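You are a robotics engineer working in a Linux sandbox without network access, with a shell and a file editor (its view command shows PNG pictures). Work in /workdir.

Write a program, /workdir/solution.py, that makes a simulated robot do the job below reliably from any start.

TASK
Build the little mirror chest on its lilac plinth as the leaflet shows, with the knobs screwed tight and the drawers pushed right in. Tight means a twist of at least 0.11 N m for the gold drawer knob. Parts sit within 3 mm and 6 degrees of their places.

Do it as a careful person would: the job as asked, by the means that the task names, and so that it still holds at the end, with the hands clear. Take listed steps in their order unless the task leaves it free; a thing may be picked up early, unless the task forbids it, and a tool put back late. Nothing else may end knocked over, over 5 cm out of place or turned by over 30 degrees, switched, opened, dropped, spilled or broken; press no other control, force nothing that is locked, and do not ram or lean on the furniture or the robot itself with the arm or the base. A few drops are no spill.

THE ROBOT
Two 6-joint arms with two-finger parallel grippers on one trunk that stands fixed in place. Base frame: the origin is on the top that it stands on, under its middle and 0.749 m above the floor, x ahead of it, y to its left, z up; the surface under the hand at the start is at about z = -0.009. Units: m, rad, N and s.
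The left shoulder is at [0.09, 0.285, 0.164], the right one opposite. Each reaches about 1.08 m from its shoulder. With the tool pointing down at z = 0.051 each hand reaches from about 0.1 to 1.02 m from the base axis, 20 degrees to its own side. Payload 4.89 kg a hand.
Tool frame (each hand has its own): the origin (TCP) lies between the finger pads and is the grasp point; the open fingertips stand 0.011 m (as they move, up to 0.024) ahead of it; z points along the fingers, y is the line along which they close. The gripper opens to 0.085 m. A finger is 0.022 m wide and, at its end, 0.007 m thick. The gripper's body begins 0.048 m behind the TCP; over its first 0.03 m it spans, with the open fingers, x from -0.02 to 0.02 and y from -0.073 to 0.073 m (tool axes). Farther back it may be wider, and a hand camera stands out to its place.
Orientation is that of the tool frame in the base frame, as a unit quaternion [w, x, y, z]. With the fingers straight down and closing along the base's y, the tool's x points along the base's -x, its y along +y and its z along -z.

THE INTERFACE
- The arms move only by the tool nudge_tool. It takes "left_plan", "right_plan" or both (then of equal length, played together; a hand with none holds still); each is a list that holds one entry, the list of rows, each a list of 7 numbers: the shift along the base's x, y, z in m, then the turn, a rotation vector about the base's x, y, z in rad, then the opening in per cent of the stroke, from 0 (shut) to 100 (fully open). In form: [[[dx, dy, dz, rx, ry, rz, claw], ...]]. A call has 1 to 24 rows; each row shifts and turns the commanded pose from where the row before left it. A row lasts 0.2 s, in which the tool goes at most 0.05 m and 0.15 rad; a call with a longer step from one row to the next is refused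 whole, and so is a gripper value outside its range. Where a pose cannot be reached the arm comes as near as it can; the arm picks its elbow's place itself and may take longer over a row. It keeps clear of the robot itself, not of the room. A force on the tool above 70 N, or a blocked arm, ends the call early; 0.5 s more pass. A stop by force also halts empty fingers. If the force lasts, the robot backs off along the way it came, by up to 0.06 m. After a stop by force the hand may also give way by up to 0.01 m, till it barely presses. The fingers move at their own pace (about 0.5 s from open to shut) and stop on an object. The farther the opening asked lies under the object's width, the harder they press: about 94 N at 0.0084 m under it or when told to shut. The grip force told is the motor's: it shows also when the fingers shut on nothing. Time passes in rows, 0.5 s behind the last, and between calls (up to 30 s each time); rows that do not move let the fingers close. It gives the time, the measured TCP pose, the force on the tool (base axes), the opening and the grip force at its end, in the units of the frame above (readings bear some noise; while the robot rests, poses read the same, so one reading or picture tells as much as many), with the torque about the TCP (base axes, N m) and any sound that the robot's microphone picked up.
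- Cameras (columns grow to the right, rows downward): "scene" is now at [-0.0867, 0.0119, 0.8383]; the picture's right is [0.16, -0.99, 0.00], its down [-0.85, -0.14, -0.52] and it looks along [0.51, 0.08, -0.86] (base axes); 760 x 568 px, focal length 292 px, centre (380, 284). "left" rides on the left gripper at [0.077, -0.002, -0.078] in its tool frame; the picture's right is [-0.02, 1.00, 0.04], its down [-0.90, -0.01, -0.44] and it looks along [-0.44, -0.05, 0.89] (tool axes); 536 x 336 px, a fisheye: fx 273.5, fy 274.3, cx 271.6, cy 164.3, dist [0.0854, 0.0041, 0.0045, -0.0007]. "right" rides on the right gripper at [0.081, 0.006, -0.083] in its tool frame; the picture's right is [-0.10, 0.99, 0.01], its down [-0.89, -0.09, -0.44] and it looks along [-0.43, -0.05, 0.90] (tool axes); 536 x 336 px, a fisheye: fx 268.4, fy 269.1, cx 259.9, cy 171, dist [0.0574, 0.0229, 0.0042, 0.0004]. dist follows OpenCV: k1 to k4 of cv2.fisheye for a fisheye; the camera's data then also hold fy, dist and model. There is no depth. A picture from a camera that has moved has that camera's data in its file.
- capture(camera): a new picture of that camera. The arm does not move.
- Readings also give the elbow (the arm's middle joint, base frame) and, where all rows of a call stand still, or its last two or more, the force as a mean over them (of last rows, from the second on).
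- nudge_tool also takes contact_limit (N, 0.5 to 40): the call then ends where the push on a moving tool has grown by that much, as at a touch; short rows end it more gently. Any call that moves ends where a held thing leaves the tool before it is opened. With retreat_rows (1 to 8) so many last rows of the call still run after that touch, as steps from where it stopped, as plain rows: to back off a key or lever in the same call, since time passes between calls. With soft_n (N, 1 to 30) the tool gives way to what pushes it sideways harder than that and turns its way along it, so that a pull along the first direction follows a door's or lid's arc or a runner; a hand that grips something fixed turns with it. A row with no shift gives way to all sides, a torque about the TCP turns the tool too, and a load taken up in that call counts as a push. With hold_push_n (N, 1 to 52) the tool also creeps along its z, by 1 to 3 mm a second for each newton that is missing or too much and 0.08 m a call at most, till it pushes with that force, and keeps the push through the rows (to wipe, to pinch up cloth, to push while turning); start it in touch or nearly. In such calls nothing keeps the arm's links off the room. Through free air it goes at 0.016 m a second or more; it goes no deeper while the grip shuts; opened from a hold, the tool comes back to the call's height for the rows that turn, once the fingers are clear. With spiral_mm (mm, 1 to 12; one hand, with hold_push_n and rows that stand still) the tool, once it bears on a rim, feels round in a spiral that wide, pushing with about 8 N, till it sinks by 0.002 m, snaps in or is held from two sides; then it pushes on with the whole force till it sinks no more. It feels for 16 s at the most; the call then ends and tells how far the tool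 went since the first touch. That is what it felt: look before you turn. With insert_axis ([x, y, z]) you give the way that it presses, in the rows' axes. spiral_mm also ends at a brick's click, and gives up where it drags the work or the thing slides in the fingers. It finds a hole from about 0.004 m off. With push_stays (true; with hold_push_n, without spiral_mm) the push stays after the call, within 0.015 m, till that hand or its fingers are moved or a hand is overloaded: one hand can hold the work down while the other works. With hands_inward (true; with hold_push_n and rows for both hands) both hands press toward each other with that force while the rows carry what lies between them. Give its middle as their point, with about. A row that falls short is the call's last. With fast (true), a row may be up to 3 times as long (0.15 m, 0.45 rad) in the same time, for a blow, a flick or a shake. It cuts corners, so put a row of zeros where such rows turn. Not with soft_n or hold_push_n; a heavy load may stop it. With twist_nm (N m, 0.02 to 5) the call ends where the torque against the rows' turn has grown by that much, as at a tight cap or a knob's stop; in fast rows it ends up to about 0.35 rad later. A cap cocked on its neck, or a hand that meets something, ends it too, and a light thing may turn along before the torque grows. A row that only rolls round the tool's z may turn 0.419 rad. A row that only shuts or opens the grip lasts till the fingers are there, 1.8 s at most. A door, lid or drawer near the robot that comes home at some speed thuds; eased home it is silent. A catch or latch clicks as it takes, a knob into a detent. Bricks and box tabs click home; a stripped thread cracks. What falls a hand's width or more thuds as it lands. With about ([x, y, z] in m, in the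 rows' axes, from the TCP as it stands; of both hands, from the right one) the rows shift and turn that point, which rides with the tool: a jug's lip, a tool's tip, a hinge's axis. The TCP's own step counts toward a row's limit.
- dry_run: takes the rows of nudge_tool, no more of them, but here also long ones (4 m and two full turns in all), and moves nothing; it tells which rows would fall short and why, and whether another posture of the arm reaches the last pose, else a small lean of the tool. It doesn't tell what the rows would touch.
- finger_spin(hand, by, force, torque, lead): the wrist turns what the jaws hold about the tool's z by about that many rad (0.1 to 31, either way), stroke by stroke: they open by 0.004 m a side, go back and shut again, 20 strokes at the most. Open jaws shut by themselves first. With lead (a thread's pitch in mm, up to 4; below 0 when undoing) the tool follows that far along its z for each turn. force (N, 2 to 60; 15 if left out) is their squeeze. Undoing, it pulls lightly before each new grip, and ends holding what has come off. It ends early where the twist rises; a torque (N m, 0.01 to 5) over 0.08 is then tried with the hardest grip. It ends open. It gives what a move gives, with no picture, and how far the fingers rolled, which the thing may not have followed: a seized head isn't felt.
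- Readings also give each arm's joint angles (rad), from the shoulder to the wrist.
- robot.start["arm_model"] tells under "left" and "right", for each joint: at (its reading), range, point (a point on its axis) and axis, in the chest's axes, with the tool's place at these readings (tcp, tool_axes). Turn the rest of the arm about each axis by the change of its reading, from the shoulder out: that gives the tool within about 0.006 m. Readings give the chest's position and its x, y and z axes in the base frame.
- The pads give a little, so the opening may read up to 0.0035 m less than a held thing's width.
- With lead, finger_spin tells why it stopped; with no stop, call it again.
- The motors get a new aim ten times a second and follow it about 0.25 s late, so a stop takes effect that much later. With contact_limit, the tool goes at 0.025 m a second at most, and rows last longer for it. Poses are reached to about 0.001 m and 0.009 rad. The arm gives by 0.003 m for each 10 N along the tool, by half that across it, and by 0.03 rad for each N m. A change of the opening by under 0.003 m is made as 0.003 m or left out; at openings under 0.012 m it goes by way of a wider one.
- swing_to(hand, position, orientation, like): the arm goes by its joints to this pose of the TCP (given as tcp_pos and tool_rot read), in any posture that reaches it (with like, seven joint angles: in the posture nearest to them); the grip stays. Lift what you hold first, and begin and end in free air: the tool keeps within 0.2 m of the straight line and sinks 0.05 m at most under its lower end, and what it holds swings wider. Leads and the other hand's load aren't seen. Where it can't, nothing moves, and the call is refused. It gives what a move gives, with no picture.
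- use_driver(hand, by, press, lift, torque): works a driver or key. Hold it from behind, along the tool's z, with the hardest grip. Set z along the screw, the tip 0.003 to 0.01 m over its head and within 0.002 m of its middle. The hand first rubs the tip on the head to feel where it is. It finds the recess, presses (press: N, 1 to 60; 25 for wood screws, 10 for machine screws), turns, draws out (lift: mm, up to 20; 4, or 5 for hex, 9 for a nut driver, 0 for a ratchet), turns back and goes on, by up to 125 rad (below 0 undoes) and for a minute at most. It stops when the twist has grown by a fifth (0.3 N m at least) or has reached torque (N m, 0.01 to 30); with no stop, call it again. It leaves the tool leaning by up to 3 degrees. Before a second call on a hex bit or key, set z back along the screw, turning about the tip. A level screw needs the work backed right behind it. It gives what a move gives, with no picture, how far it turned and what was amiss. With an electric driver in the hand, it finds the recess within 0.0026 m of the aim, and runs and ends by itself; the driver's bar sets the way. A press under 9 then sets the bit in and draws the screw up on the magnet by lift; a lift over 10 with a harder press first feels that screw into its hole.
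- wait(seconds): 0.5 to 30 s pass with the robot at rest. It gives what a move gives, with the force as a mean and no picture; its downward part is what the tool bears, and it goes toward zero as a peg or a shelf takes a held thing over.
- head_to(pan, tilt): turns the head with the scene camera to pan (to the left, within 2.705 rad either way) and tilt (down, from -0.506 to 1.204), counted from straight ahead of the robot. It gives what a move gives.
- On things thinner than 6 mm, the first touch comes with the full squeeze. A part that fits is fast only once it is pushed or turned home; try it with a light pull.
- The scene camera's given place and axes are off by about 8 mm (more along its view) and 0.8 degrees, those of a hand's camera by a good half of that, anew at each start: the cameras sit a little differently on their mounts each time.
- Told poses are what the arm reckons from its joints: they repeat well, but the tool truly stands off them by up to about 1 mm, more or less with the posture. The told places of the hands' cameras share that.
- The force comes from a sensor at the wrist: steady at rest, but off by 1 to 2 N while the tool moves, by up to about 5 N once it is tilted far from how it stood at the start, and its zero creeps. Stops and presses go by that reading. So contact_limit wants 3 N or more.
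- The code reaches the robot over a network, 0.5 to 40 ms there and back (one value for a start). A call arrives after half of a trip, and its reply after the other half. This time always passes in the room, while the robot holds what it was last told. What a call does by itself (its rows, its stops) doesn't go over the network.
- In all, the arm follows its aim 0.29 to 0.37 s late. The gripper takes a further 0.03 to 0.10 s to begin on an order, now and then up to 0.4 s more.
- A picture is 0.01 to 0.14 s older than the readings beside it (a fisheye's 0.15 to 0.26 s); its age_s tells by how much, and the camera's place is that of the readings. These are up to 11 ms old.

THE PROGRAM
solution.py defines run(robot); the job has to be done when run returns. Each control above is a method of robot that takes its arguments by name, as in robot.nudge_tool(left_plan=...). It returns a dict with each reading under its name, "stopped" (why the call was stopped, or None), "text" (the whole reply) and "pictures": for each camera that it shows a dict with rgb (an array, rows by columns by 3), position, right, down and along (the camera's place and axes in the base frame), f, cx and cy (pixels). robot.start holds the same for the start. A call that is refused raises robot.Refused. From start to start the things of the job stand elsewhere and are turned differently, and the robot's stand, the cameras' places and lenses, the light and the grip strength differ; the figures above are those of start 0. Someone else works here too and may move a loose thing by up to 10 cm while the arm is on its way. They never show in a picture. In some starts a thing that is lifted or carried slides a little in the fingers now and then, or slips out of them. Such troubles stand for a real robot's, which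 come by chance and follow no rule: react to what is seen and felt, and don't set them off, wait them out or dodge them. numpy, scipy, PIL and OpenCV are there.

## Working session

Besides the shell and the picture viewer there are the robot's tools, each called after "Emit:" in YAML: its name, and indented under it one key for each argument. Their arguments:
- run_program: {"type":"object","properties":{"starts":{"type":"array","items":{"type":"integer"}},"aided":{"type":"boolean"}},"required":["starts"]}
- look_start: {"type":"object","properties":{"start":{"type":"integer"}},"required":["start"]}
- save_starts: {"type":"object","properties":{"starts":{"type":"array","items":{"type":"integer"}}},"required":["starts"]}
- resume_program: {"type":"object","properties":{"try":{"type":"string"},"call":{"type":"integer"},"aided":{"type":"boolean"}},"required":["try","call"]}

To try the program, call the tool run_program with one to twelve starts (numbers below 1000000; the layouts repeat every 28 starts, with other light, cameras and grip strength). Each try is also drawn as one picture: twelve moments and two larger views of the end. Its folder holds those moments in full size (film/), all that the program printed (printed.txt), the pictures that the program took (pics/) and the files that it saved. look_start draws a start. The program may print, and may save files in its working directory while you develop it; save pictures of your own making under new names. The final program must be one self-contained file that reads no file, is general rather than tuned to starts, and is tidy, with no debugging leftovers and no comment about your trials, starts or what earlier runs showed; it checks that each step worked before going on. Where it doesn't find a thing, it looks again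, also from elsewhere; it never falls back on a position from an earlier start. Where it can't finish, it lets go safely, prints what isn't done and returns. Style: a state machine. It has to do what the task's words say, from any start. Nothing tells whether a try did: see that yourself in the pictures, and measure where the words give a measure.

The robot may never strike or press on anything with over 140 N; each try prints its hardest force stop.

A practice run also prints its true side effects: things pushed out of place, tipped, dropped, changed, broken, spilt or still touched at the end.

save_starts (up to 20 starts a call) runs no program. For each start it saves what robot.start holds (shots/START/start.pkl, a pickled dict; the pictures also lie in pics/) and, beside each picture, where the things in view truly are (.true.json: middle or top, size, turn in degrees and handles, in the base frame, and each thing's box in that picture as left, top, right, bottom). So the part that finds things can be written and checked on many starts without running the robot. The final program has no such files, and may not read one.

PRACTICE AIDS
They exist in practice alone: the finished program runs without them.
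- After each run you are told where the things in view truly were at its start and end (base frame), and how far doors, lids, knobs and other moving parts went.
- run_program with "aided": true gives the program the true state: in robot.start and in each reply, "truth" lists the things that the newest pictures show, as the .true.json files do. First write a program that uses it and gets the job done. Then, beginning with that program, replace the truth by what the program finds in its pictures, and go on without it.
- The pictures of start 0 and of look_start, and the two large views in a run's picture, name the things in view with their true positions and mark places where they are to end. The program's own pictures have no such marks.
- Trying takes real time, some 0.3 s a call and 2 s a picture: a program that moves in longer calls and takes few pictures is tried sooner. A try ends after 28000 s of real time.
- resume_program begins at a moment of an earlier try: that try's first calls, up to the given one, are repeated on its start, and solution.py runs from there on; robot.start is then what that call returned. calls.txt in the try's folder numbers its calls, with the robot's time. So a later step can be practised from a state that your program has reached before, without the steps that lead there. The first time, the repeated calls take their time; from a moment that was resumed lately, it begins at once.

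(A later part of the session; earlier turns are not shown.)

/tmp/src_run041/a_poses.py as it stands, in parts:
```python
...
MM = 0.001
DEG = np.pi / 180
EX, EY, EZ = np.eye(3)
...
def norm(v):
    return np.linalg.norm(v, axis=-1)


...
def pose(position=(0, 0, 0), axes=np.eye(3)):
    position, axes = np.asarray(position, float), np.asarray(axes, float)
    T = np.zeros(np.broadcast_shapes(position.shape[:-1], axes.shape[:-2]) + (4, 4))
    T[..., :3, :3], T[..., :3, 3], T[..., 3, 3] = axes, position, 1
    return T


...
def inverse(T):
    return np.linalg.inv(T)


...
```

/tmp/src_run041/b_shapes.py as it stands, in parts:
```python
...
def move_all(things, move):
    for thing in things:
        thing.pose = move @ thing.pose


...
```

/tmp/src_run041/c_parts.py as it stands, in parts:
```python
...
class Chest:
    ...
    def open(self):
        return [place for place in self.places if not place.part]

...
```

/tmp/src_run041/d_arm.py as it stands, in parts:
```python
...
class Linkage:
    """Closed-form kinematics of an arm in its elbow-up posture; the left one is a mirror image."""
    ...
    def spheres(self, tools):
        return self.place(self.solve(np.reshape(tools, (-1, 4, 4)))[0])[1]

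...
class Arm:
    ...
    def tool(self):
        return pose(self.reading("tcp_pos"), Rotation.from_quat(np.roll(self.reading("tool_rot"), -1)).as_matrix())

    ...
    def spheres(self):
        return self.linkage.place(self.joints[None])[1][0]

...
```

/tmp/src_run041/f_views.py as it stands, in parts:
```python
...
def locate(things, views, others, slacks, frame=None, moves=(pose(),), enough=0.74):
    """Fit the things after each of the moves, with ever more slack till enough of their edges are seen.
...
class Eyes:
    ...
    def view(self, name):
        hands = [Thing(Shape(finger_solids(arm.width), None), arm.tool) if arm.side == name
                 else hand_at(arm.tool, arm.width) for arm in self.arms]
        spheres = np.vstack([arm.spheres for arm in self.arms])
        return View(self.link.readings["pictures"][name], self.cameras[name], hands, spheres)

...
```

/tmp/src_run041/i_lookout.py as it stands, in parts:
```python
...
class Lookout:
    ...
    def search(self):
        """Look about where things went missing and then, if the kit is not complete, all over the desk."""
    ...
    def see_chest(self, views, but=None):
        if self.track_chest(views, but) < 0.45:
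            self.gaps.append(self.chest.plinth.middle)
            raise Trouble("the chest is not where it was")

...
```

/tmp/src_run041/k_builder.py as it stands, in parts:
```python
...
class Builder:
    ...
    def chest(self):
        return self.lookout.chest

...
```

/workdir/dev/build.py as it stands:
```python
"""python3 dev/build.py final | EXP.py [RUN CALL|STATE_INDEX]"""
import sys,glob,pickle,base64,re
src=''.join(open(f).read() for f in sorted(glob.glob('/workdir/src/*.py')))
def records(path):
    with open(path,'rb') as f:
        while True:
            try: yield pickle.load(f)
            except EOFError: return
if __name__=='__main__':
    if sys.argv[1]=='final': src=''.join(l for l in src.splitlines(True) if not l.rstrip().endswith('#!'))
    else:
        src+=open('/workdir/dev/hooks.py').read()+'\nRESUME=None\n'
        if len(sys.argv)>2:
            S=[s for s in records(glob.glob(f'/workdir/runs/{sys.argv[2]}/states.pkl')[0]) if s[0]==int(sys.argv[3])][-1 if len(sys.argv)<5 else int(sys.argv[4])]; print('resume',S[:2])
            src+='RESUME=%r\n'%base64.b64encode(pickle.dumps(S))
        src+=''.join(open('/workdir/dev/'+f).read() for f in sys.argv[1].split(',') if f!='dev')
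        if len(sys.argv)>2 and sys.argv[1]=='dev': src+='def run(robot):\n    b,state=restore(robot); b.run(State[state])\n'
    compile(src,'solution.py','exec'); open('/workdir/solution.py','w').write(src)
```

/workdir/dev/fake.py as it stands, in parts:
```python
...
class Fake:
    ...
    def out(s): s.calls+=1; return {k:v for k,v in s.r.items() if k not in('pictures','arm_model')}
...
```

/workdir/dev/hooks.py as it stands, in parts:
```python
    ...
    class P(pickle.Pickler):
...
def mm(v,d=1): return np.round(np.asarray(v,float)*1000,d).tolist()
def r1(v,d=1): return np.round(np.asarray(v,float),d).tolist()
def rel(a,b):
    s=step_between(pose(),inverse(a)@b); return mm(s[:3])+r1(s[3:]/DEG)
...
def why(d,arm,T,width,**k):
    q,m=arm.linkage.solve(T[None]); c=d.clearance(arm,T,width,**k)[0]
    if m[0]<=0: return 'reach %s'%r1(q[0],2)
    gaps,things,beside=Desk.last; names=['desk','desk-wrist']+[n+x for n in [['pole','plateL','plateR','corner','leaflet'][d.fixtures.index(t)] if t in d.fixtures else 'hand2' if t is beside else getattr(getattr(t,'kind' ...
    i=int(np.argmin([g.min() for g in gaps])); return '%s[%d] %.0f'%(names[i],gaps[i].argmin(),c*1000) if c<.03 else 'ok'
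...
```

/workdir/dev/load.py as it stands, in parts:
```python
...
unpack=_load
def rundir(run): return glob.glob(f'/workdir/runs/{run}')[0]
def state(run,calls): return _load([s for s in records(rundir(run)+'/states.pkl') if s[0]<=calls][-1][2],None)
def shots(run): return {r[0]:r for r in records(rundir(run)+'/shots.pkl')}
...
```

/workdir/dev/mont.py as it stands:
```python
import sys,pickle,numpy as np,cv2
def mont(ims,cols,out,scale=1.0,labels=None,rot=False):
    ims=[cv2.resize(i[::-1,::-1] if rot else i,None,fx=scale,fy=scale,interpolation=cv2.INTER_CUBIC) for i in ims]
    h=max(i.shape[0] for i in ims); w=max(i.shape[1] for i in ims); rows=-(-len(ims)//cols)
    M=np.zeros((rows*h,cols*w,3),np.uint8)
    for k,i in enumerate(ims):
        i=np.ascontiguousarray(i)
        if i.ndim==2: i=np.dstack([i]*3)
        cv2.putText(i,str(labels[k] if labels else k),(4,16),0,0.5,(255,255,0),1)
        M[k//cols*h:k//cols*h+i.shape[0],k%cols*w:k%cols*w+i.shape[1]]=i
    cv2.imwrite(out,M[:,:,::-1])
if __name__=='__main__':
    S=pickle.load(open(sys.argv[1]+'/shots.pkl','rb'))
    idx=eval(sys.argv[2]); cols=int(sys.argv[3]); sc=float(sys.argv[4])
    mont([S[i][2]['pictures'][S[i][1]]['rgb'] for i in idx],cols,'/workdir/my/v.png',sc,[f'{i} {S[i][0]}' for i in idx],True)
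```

```bash
cd /workdir; cat src/f_views.py
```

```text
# ------------------------------------------------------------------ pictures and edge fitting

Edges = namedtuple("Edges", "points pixels normals gains swells contrast")


class Camera:
    """The corrections to what the robot tells about one of its cameras, and to its colour cast."""

    DOUBT = np.array([5 * MM, 5 * MM, 8 * MM] + [0.7 * DEG] * 3 + [0.007, 0.005, 2, 2])

    def __init__(self):
        self.correct(np.zeros(10))
        self.greys = np.ones((1, 3), np.float32)

    def correct(self, values):
        self.mount, (self.zoom, self.bulge), self.slip = moved(values[:6]), values[6:8], values[8:]

    def cast(self, greys):
        """The colour cast, judging by these colours of grey things and by all earlier ones."""
        self.greys = np.vstack([self.greys, (greys + 1e-4) / (greys.mean(1, keepdims=True) + 1e-4)])
        return np.median(self.greys, 0)


class View:
    """One picture, with the hands (things), arms (spheres) and held part that stood in its way.

    Its colours are balanced on the fingers, which are grey.
    """

    SAMPLES_PER_PIXEL, GAMMA = 2, 2.2

    def __init__(self, picture, camera, hands, spheres):
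        self.picture, self.camera, self.hands, self.spheres, self.held = picture, camera, hands, spheres, {}
        self.image = (np.asarray(picture["rgb"], np.float32) / 255) ** self.GAMMA
        self.told = facing(picture["position"], picture["down"], picture["along"])
        fingers = self.project(np.vstack([hand.to_world(hand.shape.middles) for hand in hands]))
        self.image /= camera.cast(self.sample(cv2.blur(self.image, (5, 5)), fingers[self.frames(fingers)]))

    @property
    def pose(self):
        return self.told @ self.camera.mount

    @property
    def eye(self):
        return self.pose[:3, 3]

    def project(self, points):
        data, camera, where = self.picture, self.camera, self.pose
        own = (points - where[:3, 3]) @ where[:3, :3]
        angle = np.minimum(np.arctan2(norm(own[..., :2]), own[..., 2]), 1.5)
        if data.get("dist") is None:
            radius = np.tan(angle)
        else:
            radius = angle * np.polyval([*data["dist"][::-1], 1], angle ** 2)
        radius = (radius + camera.bulge * angle ** 3) * (1 + camera.zoom)
        focal = [data["f"], data.get("fy", data["f"])]
        return unit(own[..., :2]) * radius[..., None] * focal + [data["cx"], data["cy"]] + camera.slip - 0.5

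    def frames(self, pixels):
        return ((pixels > 3) & (pixels < np.array(self.image.shape[1::-1]) - 4)).all(1)

    def shows(self, points, things=()):
        """Whether each point lies in the picture with nothing in front of it."""
        shown, eye = self.frames(self.project(points)), self.eye
        rays, centres = points[shown] - eye, self.spheres - eye
        depths = unit(rays) @ centres.T
        crossed = (dot(centres, centres) - depths ** 2 < np.tile(Linkage.RADII, 2) ** 2)
        shown[shown] = ~(crossed & (depths > 0) & (depths < norm(rays)[:, None])).any(1)
        for thing in [*things, *self.hands]:
            if shown.any():
                shown[shown] = ~self.held.get(thing, thing).hides(eye, points[shown])
        return shown

    @staticmethod
    def sample(image, pixels, smooth=cv2.INTER_LINEAR):
        if not len(pixels):
            return np.zeros(pixels.shape[:-1] + image.shape[2:])
        flat = pixels.reshape(len(pixels), -1, 2).astype(np.float32)
        values = cv2.remap(image, flat, None, smooth, borderMode=cv2.BORDER_REPLICATE)
        return values.reshape(pixels.shape[:-1] + image.shape[2:])

    def colours(self, points):
        return self.sample(self.image, self.project(points))

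    def edges(self, thing, others, reach):
        """The visible edge points of a thing, and the contrast on a line of pixels across each.

        gains tell by how many pixels along that line a point moves for a shift in space, swells
        by how many it does if the thing looks thicker all round.
        """
        points, outside, ways, out = thing.shape.outline(thing.to_own(self.eye))
        shown = self.shows(thing.to_world(outside), [thing, *(other for other in others if other is not thing)])
        points, ways = thing.to_world(points[shown]), ways[shown] @ thing.pose[:3, :3].T
        pixels = self.project(points)
        slopes = (self.project(points[:, None] + 1e-5 * np.eye(3)) - pixels[:, None]) / 1e-5
        along = unit(np.einsum("nij,ni->nj", slopes, ways))
        normals = along[:, ::-1] * [-1, 1]
        k = self.SAMPLES_PER_PIXEL
        offsets = np.arange(-reach * k - 1, reach * k + 2) / k
        grid = (pixels[:, None, None] + offsets[:, None, None] * normals[:, None, None]
                + np.arange(-2, 3)[:, None] * along[:, None, None])
        profile = self.sample(self.image, grid, cv2.INTER_CUBIC).mean(2)
        level = ndimage.maximum_filter1d(profile.mean(2), 6 * k + 1)[:, 1:-1].clip(0.003)
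        contrast = norm(profile[:, 2:] - profile[:, :-2]) / (0.025 * np.sqrt(level) + 0.08 * level)
        gains = np.einsum("nij,nj->ni", slopes, normals)
        swells = np.sign(dot(gains, out[shown] @ thing.pose[:3, :3].T)) * norm(gains)
        return Edges(points, pixels, normals, gains, swells, contrast)


def nearest_peaks(contrast):
    """For each line of contrast: the offset in pixels of the likeliest edge, and a weight for it."""
    before, middle, after = contrast[:, :-2], contrast[:, 1:-1], contrast[:, 2:]
    peak = (middle >= before) & (middle > after)
    half = (middle.shape[1] - 1) / 2
    offsets = np.arange(-half, half + 1) + peak * (after - before) / np.maximum(4 * middle - 2 * (after + before), 1e-9)
    merit = peak * middle / (middle + 1) * np.exp(-1.4 * (offsets / (half + 1)) ** 2)
    best = (np.arange(len(merit)), merit.argmax(1))
    strength = (middle * peak)[best]
    return offsets[best] / View.SAMPLES_PER_PIXEL, strength ** 2 / (strength ** 2 + 1)


def gather_edges(things, views, others, reach):
    if not views:
        raise Trouble("no camera could be brought into place")
    others = list(dict.fromkeys([*things, *others]))
    return Edges(*map(np.concatenate, zip(*(view.edges(thing, others, reach) for view in views for thing in things))))


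def on_edge(edges):
    offsets, weights = nearest_peaks(edges.contrast)
    return weights * (np.abs(offsets) < np.maximum(0.8, 0.5 * MM * norm(edges.gains)))


def edge_support(things, views, others):
    """For each visible edge point, how surely the views show an edge there."""
    return on_edge(gather_edges(things, views, others, 2))


def best_step(gains, contrast):
    """Search the steps that stay within the unit box for the one that puts most points on edges."""
    rng = np.random.default_rng(0)
    some = rng.permutation(len(gains))[:300]
    gains, merit = gains[some] * View.SAMPLES_PER_PIXEL, contrast[some] / (contrast[some] + 1.5)
    steps = rng.uniform(-1, 1, (5000, 6)) * rng.uniform(0.3, 1.3, (5000, 1)).clip(0, 1)
    pixel = 1 / np.maximum(np.sqrt((gains ** 2).mean(0)), 8)
    for blur, kept in ((3, 60), (2, 20), (1, 6), (0.5, 1)):
        columns = np.rint(steps @ gains.T + merit.shape[1] // 2).astype(int).clip(0, merit.shape[1] - 1)
        scores = ndimage.gaussian_filter1d(merit, blur)[np.arange(len(merit)), columns].mean(1)
        best = steps[np.argsort(0.01 * dot(steps, steps) - scores)[:kept]]
        steps = np.vstack([best, np.repeat(best, 900 // kept, 0) + rng.normal(size=(900, 6)) * blur * pixel * 0.7])
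    return best[0]


def fit(things, views, others, slack, frame=None):
    """Move the things as one till their edges lie on those in the views; gives their edge support.

    slack is how far they may shift and turn along the axes of the frame (level, at the first
    one's middle, if left out).
    """
    frame = pose(things[0].middle) if frame is None else frame
    starts, state = [thing.pose for thing in things], np.zeros(7)

    def measure(reach):
        shifted = frame @ moved(state[:6] * slack)
        for thing, start in zip(things, starts):
            thing.pose = shifted @ inverse(frame) @ start
        edges = gather_edges(things, views, others, reach)
        levers = np.cross(edges.points - shifted[:3, 3], edges.gains)
        gains = np.c_[edges.gains @ frame[:3, :3], levers @ frame[:3, :3]] * slack
        return np.c_[gains, edges.swells * MM], edges

    gains, _ = measure(1)
    if len(gains) < 12:
        return np.zeros(0)
    reach = min(45, round(np.abs(gains[:, :6]).sum(1).max()) + 2)
    if reach > 4:
        gains, edges = measure(reach)
        state[:6] = best_step(gains[:, :6], edges.contrast)
    for reach in (3, 2, 2):
        gains, edges = measure(reach)
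        offsets, weights = nearest_peaks(edges.contrast)
        step = np.zeros(7)
        for width in reach * np.array([1, 0.5, 0.35, 0.3]):
            weighted = gains.T * weights / (1 + ((offsets - gains @ step) / width) ** 2) ** 2
            step = np.linalg.solve(weighted @ gains + 6 * np.eye(7), weighted @ offsets - 6 * state)
        state[:6] += step[:6]
    return on_edge(measure(2)[1])


def share(support):
    return float(support.sum() / max(len(support), 12))


def locate(things, views, others, slacks, frame=None, moves=(pose(),), enough=0.74):
    """Fit the things after each of the moves, with ever more slack till enough of their edges are seen.

    They are left where they explain most edges. Tells the share of their edges that was seen there.
    """
    start, results = things[0].pose, []
    for k, freedom in enumerate(slacks):
        for move in moves:
            move_all(things, move @ start @ inverse(things[0].pose))
            support = fit(things, views, others, freedom, frame)
            results.append(((support - 0.45 - 0.03 * k).sum(), share(support), things[0].pose))
        _, seen, best = max(results, key=lambda result: result[0])
        if seen > enough:
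            break
    move_all(things, best @ inverse(things[0].pose))
    return seen


def spins(point, count):
    """Evenly spread turns about the upright through a point."""
    return [turned(EZ * 2 * np.pi * k / count, point) for k in range(count)]


def slack(shift, turn, rise=0.5, lean=0.15):
    """The slack (mm, degrees) of something that stands on a level surface."""
    return np.array([shift, shift, rise, 0, 0, 0]) * MM + np.array([0, 0, 0, lean, lean, turn]) * DEG


def calibrate(plinth, views):
    """Adjust the cameras and the plinth's pose and scale till all views agree about the plinth.

    Tells the error that is left in each view, in pixels.
    """
    cameras = list(dict.fromkeys(view.camera for view in views))
    start, scale = plinth.pose, plinth.scale
    doubt = np.r_[slack(30, 10, 15, 0.05), 0.05, np.tile(np.r_[Camera.DOUBT, slack(0.5, 0.1, 0.5, 0.1)], len(cameras))]

    def adopt(state):
        """Apply the state; gives the plinth as each camera's arm reckons it."""
        values = state * doubt
        plinth.pose, plinth.scale = start @ moved(values[:6]), scale * (1 + values[6])
        seen = {}
        for camera, own in zip(cameras, values[7:].reshape(-1, 16)):
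            camera.correct(own[:10])
            seen[camera] = Thing(PLINTH, plinth.pose @ moved(own[10:]), plinth.scale)
        return seen

    def sighting(view, freedom):
        alone = Thing(PLINTH, plinth.pose, plinth.scale)
        fit([alone], [view], (), freedom, facing(alone.middle, view.pose[:3, 1], alone.middle - view.eye))
        edges = view.edges(alone, (), 2)
        offsets, weights = nearest_peaks(edges.contrast)
        targets = edges.pixels + offsets[:, None] * edges.normals
        return alone.to_own(edges.points), targets, edges.normals, weights / (1 + (offsets / 0.6) ** 2)

    def misses(state):
        seen = adopt(state)
        return [dot(view.project(seen[view.camera].to_world(points)) - targets, normals)
                for view, (points, targets, normals, _) in zip(views, sightings)]

    state = np.zeros(len(doubt))
    for freedom, widths in ((slack(16, 4, 20, 1), (20, 5, 2, 1)), (slack(2, 0.5, 3, 0.5), (1, 0.7, 0.7))):
        sightings = [sighting(view, freedom) for view in views]
        weights = np.concatenate([weights for *_, weights in sightings])
        for width in widths:
            now = np.concatenate(misses(state))
            gains = np.array([np.concatenate(misses(state + 1e-4 * e)) - now for e in np.eye(len(state))]) / 1e-4
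            weighted = gains * weights / (1 + (now / width) ** 2) ** 2
            state -= np.linalg.solve(weighted @ gains.T + np.eye(len(state)), weighted @ now + state)
        errors = [np.median(np.abs(miss)) if len(miss) else 0.0 for miss in misses(state)]
    return np.array(errors)


class Eyes:
    """The scene camera and the two hand cameras."""

    def __init__(self, link, arms):
        self.link, self.arms = link, arms
        self.cameras = {name: Camera() for name in (*SIDES, "scene")}
        self.mounts = {arm: inverse(arm.tool) @ self.view(arm.side).told for arm in arms}

    def view(self, name):
        hands = [Thing(Shape(finger_solids(arm.width), None), arm.tool) if arm.side == name
                 else hand_at(arm.tool, arm.width) for arm in self.arms]
        spheres = np.vstack([arm.spheres for arm in self.arms])
        return View(self.link.readings["pictures"][name], self.cameras[name], hands, spheres)

    def look(self, name):
        self.link.call("wait", seconds=0.5)
        self.link.call("capture", camera=name)
        return self.view(name)

    def aiming(self, arm, point, distance, roll, tilt=0, lean=0, right=0, down=0):
        """The tool pose in which the hand's camera sees the point so far right of and below its
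        axis. The tool is rolled, and tilted toward lean, from the arm's bearing (all in degrees)."""
        x, y = (point - arm.linkage.base)[:2]
        roll, lean = np.arctan2(y, x) + arm.linkage.mirror[1] * np.array([roll, lean]) * DEG
        tool = facing((0, 0, 0), heading(roll + np.pi / 2), -np.cos(tilt * DEG) * EZ - np.sin(tilt * DEG) * heading(lean))
        ray = unit([np.tan(right * DEG), np.tan(down * DEG), 1])
        return pose(point - apply(tool @ self.mounts[arm], distance * ray)) @ tool
```

```bash
cd /workdir; cat > /tmp/a.py <<'E'
exec(open('/workdir/dev/load.py').read().split("if __name__")[0])
for c in (356,357,360,363,366,369,375):
    b=state('041_start53',c); d=b.desk; L,R=d.arms
    g=norm(L.spheres[:,None]-R.spheres)-Linkage.RADII[:,None]-Linkage.RADII
    i,j=np.unravel_index(g.argmin(),g.shape)
    print(c,'L',r1(L.joints,2),'R',r1(R.joints,2),'gap',mm(g.min()),i,j,why(d,R,R.tool,R.width,beside=L.hand),'|',why(d,L,L.tool,L.width,beside=R.hand), mm(R.tool[:3,3],0),mm(L.tool[:3,3],0))
E
python3 /tmp/a.py; grep -h "would meet" runs/0[34]*/log.txt | sed 's/.*(row [0-9]*: //; s/; short.*//' | sort | uniq -c; grep -l "would meet" runs/0[34]*/log.txt
```

```text
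356 L [1.14, 0.65, 1.47, 1.18, 1.81, -0.17] R [0.69, 0.46, 1.53, 1.31, 1.11, 1.99] gap 41.7 20 25 arm-other[25] 25 | arm-other[20] 25 [280.0, 77.0, 154.0] [184.0, -32.0, 77.0]
357 L [1.14, 0.65, 1.47, 1.18, 1.81, -0.17] R [0.5, 0.18, 1.35, 1.18, 1.33, 1.3] gap 92.9 25 7 hand-other[44] 15 | hand2-arm[17] 29 [389.0, -19.0, 344.0] [184.0, -32.0, 77.0]
360 L [1.14, 0.65, 1.47, 1.18, 1.81, -0.17] R [0.5, 0.18, 1.35, 1.18, 1.33, 1.3] gap 92.9 25 7 hand-other[44] 15 | hand2-arm[17] 29 [389.0, -19.0, 344.0] [184.0, -32.0, 77.0]
363 L [1.14, 0.65, 1.47, 1.18, 1.81, -0.17] R [0.5, 0.18, 1.35, 1.18, 1.33, 1.3] gap 92.9 25 7 hand-other[44] 15 | hand2-arm[17] 29 [389.0, -19.0, 344.0] [184.0, -32.0, 77.0]
366 L [1.14, 0.65, 1.47, 1.18, 1.81, -0.17] R [0.5, 0.18, 1.35, 1.18, 1.33, 1.3] gap 92.9 25 7 hand-other[44] 15 | hand2-arm[17] 29 [389.0, -19.0, 344.0] [184.0, -32.0, 77.0]
369 L [1.14, 0.65, 1.47, 1.18, 1.81, -0.17] R [0.5, 0.18, 1.35, 1.18, 1.33, 1.3] gap 92.9 25 7 hand-other[44] 15 | hand2-arm[17] 29 [389.0, -19.0, 344.0] [184.0, -32.0, 77.0]
375 L [1.14, 0.65, 1.47, 1.18, 1.81, -0.17] R [0.5, 0.18, 1.35, 1.18, 1.33, 1.3] gap 92.9 25 7 hand-other[44] 15 | hand2-arm[17] 29 [389.0, -19.0, 344.0] [184.0, -32.0, 77.0]
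     18 the arm would meet the other arm
     16 the arm would meet the robot's body
runs/030_start17/log.txt
runs/030_start19/log.txt
runs/030_start24/log.txt
runs/030_start9/log.txt
runs/031_start15/log.txt
runs/031_start18/log.txt
runs/031_start2/log.txt
runs/031_start20/log.txt
runs/037_start74/log.txt
runs/041_start53/log.txt
```

```bash
cd /workdir; python3 - <<'E'
import glob,re
n=0
for f in sorted(glob.glob('runs/03[47]_*/log.txt')+glob.glob('runs/041_*/log.txt')):
    kind=''
    for l in open(f):
        m=re.search(r'plan \w+ (.*?) (left|right)',l)
        if m: kind=m[1]
        m=re.search(r'#(\d+) +load ([\d.]+) (\d) (\[.*\])',l)
        if m:
            v=eval(m[4]); n+=1
            if max(map(abs,v))>4 or float(m[2])<.58: print(f[5:-8],kind,m[1],m[2],m[3],v)
print(n)
E
ls dev
```

```text
034_start28 short wall 215 0.89 2 [-2.4, -0.3, 1.1, -0.1, 4.6, -0.1]
034_start29 top 322 0.92 2 [-0.2, -0.0, 5.5, 0.3, 0.2, -0.0]
034_start31 long wall 120 0.8 2 [-0.7, 0.0, 6.1, 0.1, 0.1, 0.0]
034_start54 short wall 242 0.74 2 [0.6, -0.2, 5.5, 0.2, 0.2, 0.1]
034_start54 top 305 0.89 1 [1.4, -0.0, 4.7, -0.1, 0.2, -0.1]
037_start32 drawer 437 0.87 2 [2.9, -0.3, 4.5, -0.1, -0.4, -0.1]
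037_start34 short wall 309 0.82 2 [1.8, 0.1, 6.1, 0.0, -2.2, -0.0]
037_start34 pane 1395 0.68 2 [5.0, 0.2, -0.3, 0.0, -0.6, 0.2]
037_start44 pane 1230 0.76 2 [5.8, 0.0, 1.2, -0.1, 0.1, 0.1]
037_start48 short wall 214 0.77 2 [9.0, -0.6, -1.0, 0.1, 0.4, -0.3]
037_start48 short wall 228 0.77 2 [-8.6, -0.2, -1.7, 0.0, 24.8, 0.3]
037_start55 drawer 525 0.84 2 [0.0, 0.3, 0.8, 0.1, 4.5, -0.2]
037_start56 short wall 148 0.75 2 [4.3, -0.7, 7.9, -0.3, -4.7, 0.1]
037_start56 short wall 215 0.71 2 [-3.9, 0.3, 1.3, -0.3, 5.7, 0.1]
037_start74 short wall 198 0.78 2 [-5.3, 0.0, -0.9, 0.1, -0.2, 0.0]
041_start52 long wall 109 0.85 2 [-2.6, -0.0, 4.7, 0.5, 1.8, -0.0]
041_start52 pane 1264 0.78 1 [4.4, -0.3, 4.7, -0.4, -0.8, -0.2]
041_start52 pane 1269 0.69 1 [-0.0, -0.1, 4.1, -0.0, -0.1, -0.0]
041_start53 long wall 105 0.89 2 [0.3, -0.3, 5.2, 0.0, 0.2, -0.2]
041_start55 long wall 125 0.88 2 [1.5, -0.1, 5.6, -0.1, -0.2, -0.1]
041_start57 short wall 225 0.87 2 [-0.1, -0.2, 5.3, -0.1, 0.1, -0.1]
041_start63 top 471 0.88 1 [-0.2, 0.3, 10.5, 0.5, -0.0, 0.1]
041_start63 pane 1608 0.57 2 [-7.9, -0.3, -3.2, 0.1, 0.1, -0.3]
041_start63 pane 1614 0.66 2 [-0.1, 0.3, 18.1, -0.2, -1.1, 0.1]
041_start64 short wall 221 0.53 2 [-0.6, 0.1, -0.7, 0.0, 0.2, 0.1]
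041_start64 short wall 232 0.5 2 [0.1, -0.1, 0.2, -0.0, 0.1, 0.0]
041_start64 pane 1264 0.81 2 [1.6, 0.3, 5.8, -0.2, -0.4, 0.1]
041_start67 short wall 212 0.84 2 [-0.0, 0.2, 5.4, 0.1, -0.1, 0.3]
041_start67 top 313 0.84 1 [1.8, 0.2, 6.7, 0.2, -0.5, 0.1]
041_start67 drawer 725 0.8 2 [6.8, 0.5, 9.9, -0.1, -6.5, 0.2]
1194
ba.py
base0.py
bench.py
bench2.py
bench3.py
bench_open.py
bench_room.py
build.py
cam0.py
collect.py
core0.py
dims.py
e1.py
e2.py
e3.py
e4.py
e5.py
e6.py
e7.py
e8.py
ed.py
exp0.py
fake.py
fakeres.py
fakes.sh
hooks.py
kin_test.py
knobs.py
lib.py
load.py
meas1.py
meas2.py
meas3.py
meas4.py
mont.py
ortho.py
plot.py
q.py
show.py
sum.py
t_cal.py
t_cal2.py
t_col.py
t_dry.py
t_load.py
t_room.py
top.py
w.py
whynot.py
x.py
```

```bash
cd /workdir; cat dev/t_load.py; grep -n -A32 "plan Seating pane" runs/041_start63/log.txt | cut -c1-150 | head -50
```

```text
"""replay in-hand fits from the planned hold, plain and after a false slip"""
import sys; sys.path.insert(0,'/workdir/dev')
from load import *
import load
out={}; rng=np.random.default_rng(1)
for run in [d.split('/')[-1] for a in sys.argv[1:] for d in sorted(glob.glob('/workdir/runs/'+a))]:
    S=shots(run); L=[l.split() for l in open(rundir(run)+'/log.txt')]; first=[]; fresh=False
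    for w in L:
        if w[2]=='grip': fresh=True
        if w[2]=='load' and fresh: first.append(int(w[1][1:])); fresh=False
    for n in first:
        v,b=view_of(S[n]); j=b.job; arm=j.arm; res=[]
        if v.camera is not b.lookout.eyes.cameras[arm.side]: continue
        for slip in (np.zeros(6),rng.choice([-1,1],6)*[.003,0,.003,0,5*DEG,0]):
            arm.hold=moved(slip)@j.plan.hold; arm.load.pose=arm.tool@arm.hold; sc=[]; load.note=lambda *a:sc.append(a[1]); v.held={}
            try: b.lookout.see_load(arm,[v] if 'views' in Lookout.see_load.__code__.co_varnames else v)
            except Trouble: pass
            T=inverse(arm.tool)@arm.load.pose; tip=arm.load.kind.tips.mean(0)
            res.append([sc[0],*(apply(T,tip)-apply(j.plan.hold,tip))/MM,step_between(j.plan.hold,T)[4]/DEG])
        out.setdefault(j.part.kind.name,[]).append(res)
for k,r in out.items():
    r=np.array(r); print('%-10s n=%d score min %.2f med %.2f'%(k,len(r),r[:,0,0].min(),np.median(r[:,0,0])),'mean',r1(r[:,0,1:].mean(0)),'sd',r1(r[:,0,1:].std(0)),'| slip rms',r1(np.sqrt((r[:,1,1:]**2).mean(0))),r1(r[:,1,0].min(),2))
822: 2812 #1585 plan Seating pane left 3.22 tilt 0.0
823- 2812 #1585 == FETCH
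824- 2821 #1589   part pane 0.73 119 0.81 [-6.3, 0.0, 0.0, 0.1, -0.0, -1.3]
825- 2821 #1589 == CHOOSE
826: 2821 #1589 plan Seating pane left 3.22 tilt 0.0
827- 2821 #1589 == FETCH
828- 2828 #1592   part pane 0.66 119 0.74 [1.0, 0.4, -0.0, 0.0, 0.0, 1.4]
829- 2836 #1597   grip 5.0 4.7 [0.5, 0.6, 1.2]
830- 2838 #1600   rack? pane 0.97 0.67
831- 2838 #1600 == DELIVER
832- 2843 #1603   chest 0.76 [1.1, 0.7, -0.1, 0.0, 0.0, -0.1]
833- 2853 #1608   chest 0.84 [-1.1, -1.1, 0.0, -0.0, -0.0, 0.0]
834- 2853 #1608   load 0.57 2 [-7.9, -0.3, -3.2, 0.1, 0.1, -0.3]
835- 2853 #1608   host [-0.0, 0.0, 0.0, 0.0, -0.0, 0.0]
836- 2853 #1608   host [-0.1, -0.0, 0.0, -0.0, 0.0, -0.0]
837- 2858 #1612   chest 0.75 [-0.0, -0.1, -0.1, 0.0, 0.0, -0.1]
838- 2860 #1614   chest 0.78 [-1.0, -1.1, 0.1, -0.0, 0.0, 0.1]
839- 2860 #1614   load 0.66 2 [-0.1, 0.3, 18.1, -0.2, -1.1, 0.1]
840- 2864 #1618   lined up 3 [0.0, 0.0] [[-0.4, -0.1, -0.4], [-0.4, -0.2, 0.9]]
841- 2874 #1621    said: stopped in row 17 (left hand): TOUCH
842- 2874 #1621   pushed [-0.8, -0.0, 2.5, 0.4, -0.4, -0.1] [0.5, 0.4, 1.1]
843- 2877 #1623    said: stopped in row 3 (left hand): TOUCH
844- 2877 #1623   pushed [-1.2, -0.2, 1.3, 0.3, -0.2, -0.1] [-0.2, 0.8, 1.8]
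845- 2880 #1625 == CHECK
846- 2881 #1627   chest 0.7 [-0.3, -0.1, -0.1, 0.0, 0.0, 0.0]
847- 2881 #1627   seated? pane 1 0.71 1.4 0.1 [0.0, -0.1, 0.1, 0.3, -0.0, 1.0]
848- 2881 #1627 == CHOOSE
849- 2881 #1627 plan Seating rail left 3.29 tilt 0.0
850- 2881 #1627 == FETCH
851- 2890 #1631   part rail 0.88 122 0.88 [-0.4, 0.5, -0.1, 0.0, -0.0, 0.1]
852- 2898 #1637   grip 17.2 17.1 [0.5, 0.6, 0.8]
853- 2900 #1638 == DELIVER
854- 2901 #1639    said: stopped in row 4 (left hand): the held thing left the tool; the commanded pose is now the measured one
855- 2901 #1639 TROUBLE the rail slipped out of the fingers
856- 2901 #1639 == RECOVER
857- 2901 #1639 forget rail [377.0, 159.0, 139.0]
858- 2901 #1639 == CHOOSE
```

```bash
cd /workdir; cat > dev/t_slide.py <<'E'
"""replay in-hand fits with and without the slid-down hypothesis"""
exec(open('/workdir/dev/load.py').read().split("if __name__")[0])
note=lambda *a:None
def mk(b,rec):
    n,name,r,data=rec; P=dict(r['pictures'][name]); P['rgb']=cv2.imdecode(P['rgb'],1); b.link.readings.update(r,pictures={name:P}); return b.lookout.eyes.view(name)
N=0
for run in [d.split('/')[-1] for a in sys.argv[1:] for d in sorted(glob.glob('/workdir/runs/'+a))]:
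    S=shots(run)
    for w in [l.split() for l in open(rundir(run)+'/log.txt')]:
        if w[2]!='load' or float(w[3])>=.8: continue
        n=int(w[1][1:]); 
        if n not in S: continue
        b=unpack(S[n][3],None); arm=b.job.arm; views=[]
        if w[4]=='2': views.append(mk(b,S[max(k for k in S if k<n)]))
        views.append(mk(b,S[n]))
        if w[4]=='2':
            start=b.chest.plinth.pose; b.lookout.see_chest([views[1]]); back=start@inverse(b.chest.plinth.pose); move_all(b.chest.things,back); views[1].told=back@views[1].told
        slacks=[np.r_[np.array([s,.6,s])*MM,np.array([.7,t,.7])*DEG] for s,t in((1.5,1.5),(6,6),(12,18))]; out=[]
        for moves in ((pose(),),(pose(),pose(-.018*EZ))):
            arm.load.pose=arm.tool@arm.hold
            seen=locate([arm.load],views,b.chest.things,slacks,arm.tool@pose(EZ*.01),moves,.9 if len(views)>1 else .7)
            out.append((round(seen,2),rel(pose(),inverse(arm.tool)@arm.load.pose@inverse(arm.hold))))
        N+=1
        if np.abs(np.subtract(out[0][1],out[1][1])).max()>.6: print(run,n,arm.load.kind.name,len(views),*out,flush=True)
print(N)
E
(python3 dev/t_slide.py '041_*' > /tmp/s1.txt 2>&1 & python3 dev/t_slide.py '037_*' > /tmp/s2.txt 2>&1; wait); cat /tmp/s1.txt /tmp/s2.txt
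```

```text
041_start52 259 short wall 1 (0.71, [0.2, -0.3, 0.2, 0.0, -0.1, -0.1]) (0.91, [-8.5, -0.0, 15.8, -0.0, 0.1, 0.0])
041_start52 1264 pane 1 (0.79, [4.4, -0.3, 4.7, -0.4, -0.8, -0.2]) (0.85, [0.5, 0.7, 17.7, -0.3, -0.1, 0.3])
041_start63 1608 pane 2 (0.59, [-8.1, -0.3, -3.7, 0.1, 0.3, -0.3]) (0.81, [-7.9, -0.2, 15.9, 0.3, -0.0, -0.3])
041_start64 221 short wall 2 (0.53, [-0.6, 0.1, -0.7, 0.0, 0.2, 0.1]) (0.83, [4.9, 0.0, 18.9, 0.2, -0.5, 0.2])
041_start64 232 short wall 2 (0.5, [0.1, -0.1, 0.1, -0.1, 0.2, 0.0]) (0.82, [5.5, -0.0, 19.2, 0.1, -0.3, 0.1])
130
202
```

```bash
cd /workdir; awk '{n=substr($2,2)+0} (n>=255&&n<=285)||(n>=1262&&n<=1290)' runs/041_start52/log.txt | grep -v "chest\|==\|host" | cut -c1-130; (python3 dev/t_slide.py '034_*' > /tmp/s1.txt 2>&1 & python3 dev/t_slide.py '031_*' > /tmp/s2.txt 2>&1; wait); tail -n 12 /tmp/s1.txt /tmp/s2.txt
```

```text
  404 #259   load 0.71 1 [0.2, -0.3, 0.2, 0.0, -0.1, -0.1]
  409 #263   lined up 3 [0.0, 0.0] [[-0.1, 0.6, -0.4], [0.1, 0.6, -0.2]]
  412 #265    said: stopped in row 7 (left hand): TOUCH
  412 #265   pushed [-0.0, 0.3, -0.5, 0.1, 0.3, -0.1] [0.3, -0.9, 2.5]
  416 #269   seated? short wall 1 0.83 0.3 0.0 [-0.1, -0.1, 0.0, 0.0, -0.0, -0.2]
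  416 #269 plan Seating top left 4.24 tilt 0.0
  424 #273   part top 0.92 341 0.92 [0.0, 0.3, 0.3, -0.0, -0.1, -0.1]
  433 #279   grip 24.0 24.1 [-0.2, -0.2, 0.7]
  436 #281    said: stopped in row 1 (left hand): the held thing left the tool; the commanded pose is now the measured one
  436 #281 TROUBLE the top slipped out of the fingers
  436 #281 forget top [570.0, 315.0, 41.0]
 2190 #1264   load 0.78 1 [4.4, -0.3, 4.7, -0.4, -0.8, -0.2]
 2196 #1269   load 0.69 1 [-0.0, -0.1, 4.1, -0.0, -0.1, -0.0]
 2200 #1273   lined up 3 [0.0, 0.0] [[0.8, -0.2, 1.2], [0.8, -0.3, 0.8]]
 2211 #1276    said: stopped in row 20 (right hand): TOUCH
 2211 #1276   pushed [0.2, -0.1, 1.3, 0.3, 0.4, 0.0] [-1.3, -0.4, 1.5]
 2215 #1280   seated? pane 1 0.7 0.7 -0.5 [0.0, -0.4, -0.5, 0.1, -0.1, 0.2]
 2215 #1280 plan Seating rail right 3.24 tilt 0.0
 2220 #1283   part rail 0.93 174 0.93 [0.1, 0.0, -0.0, 0.1, 0.0, 0.2]
 2229 #1289   grip 18.0 18.1 [-1.3, -0.1, 0.2]
==> /tmp/s1.txt <==
130

==> /tmp/s2.txt <==
131
```

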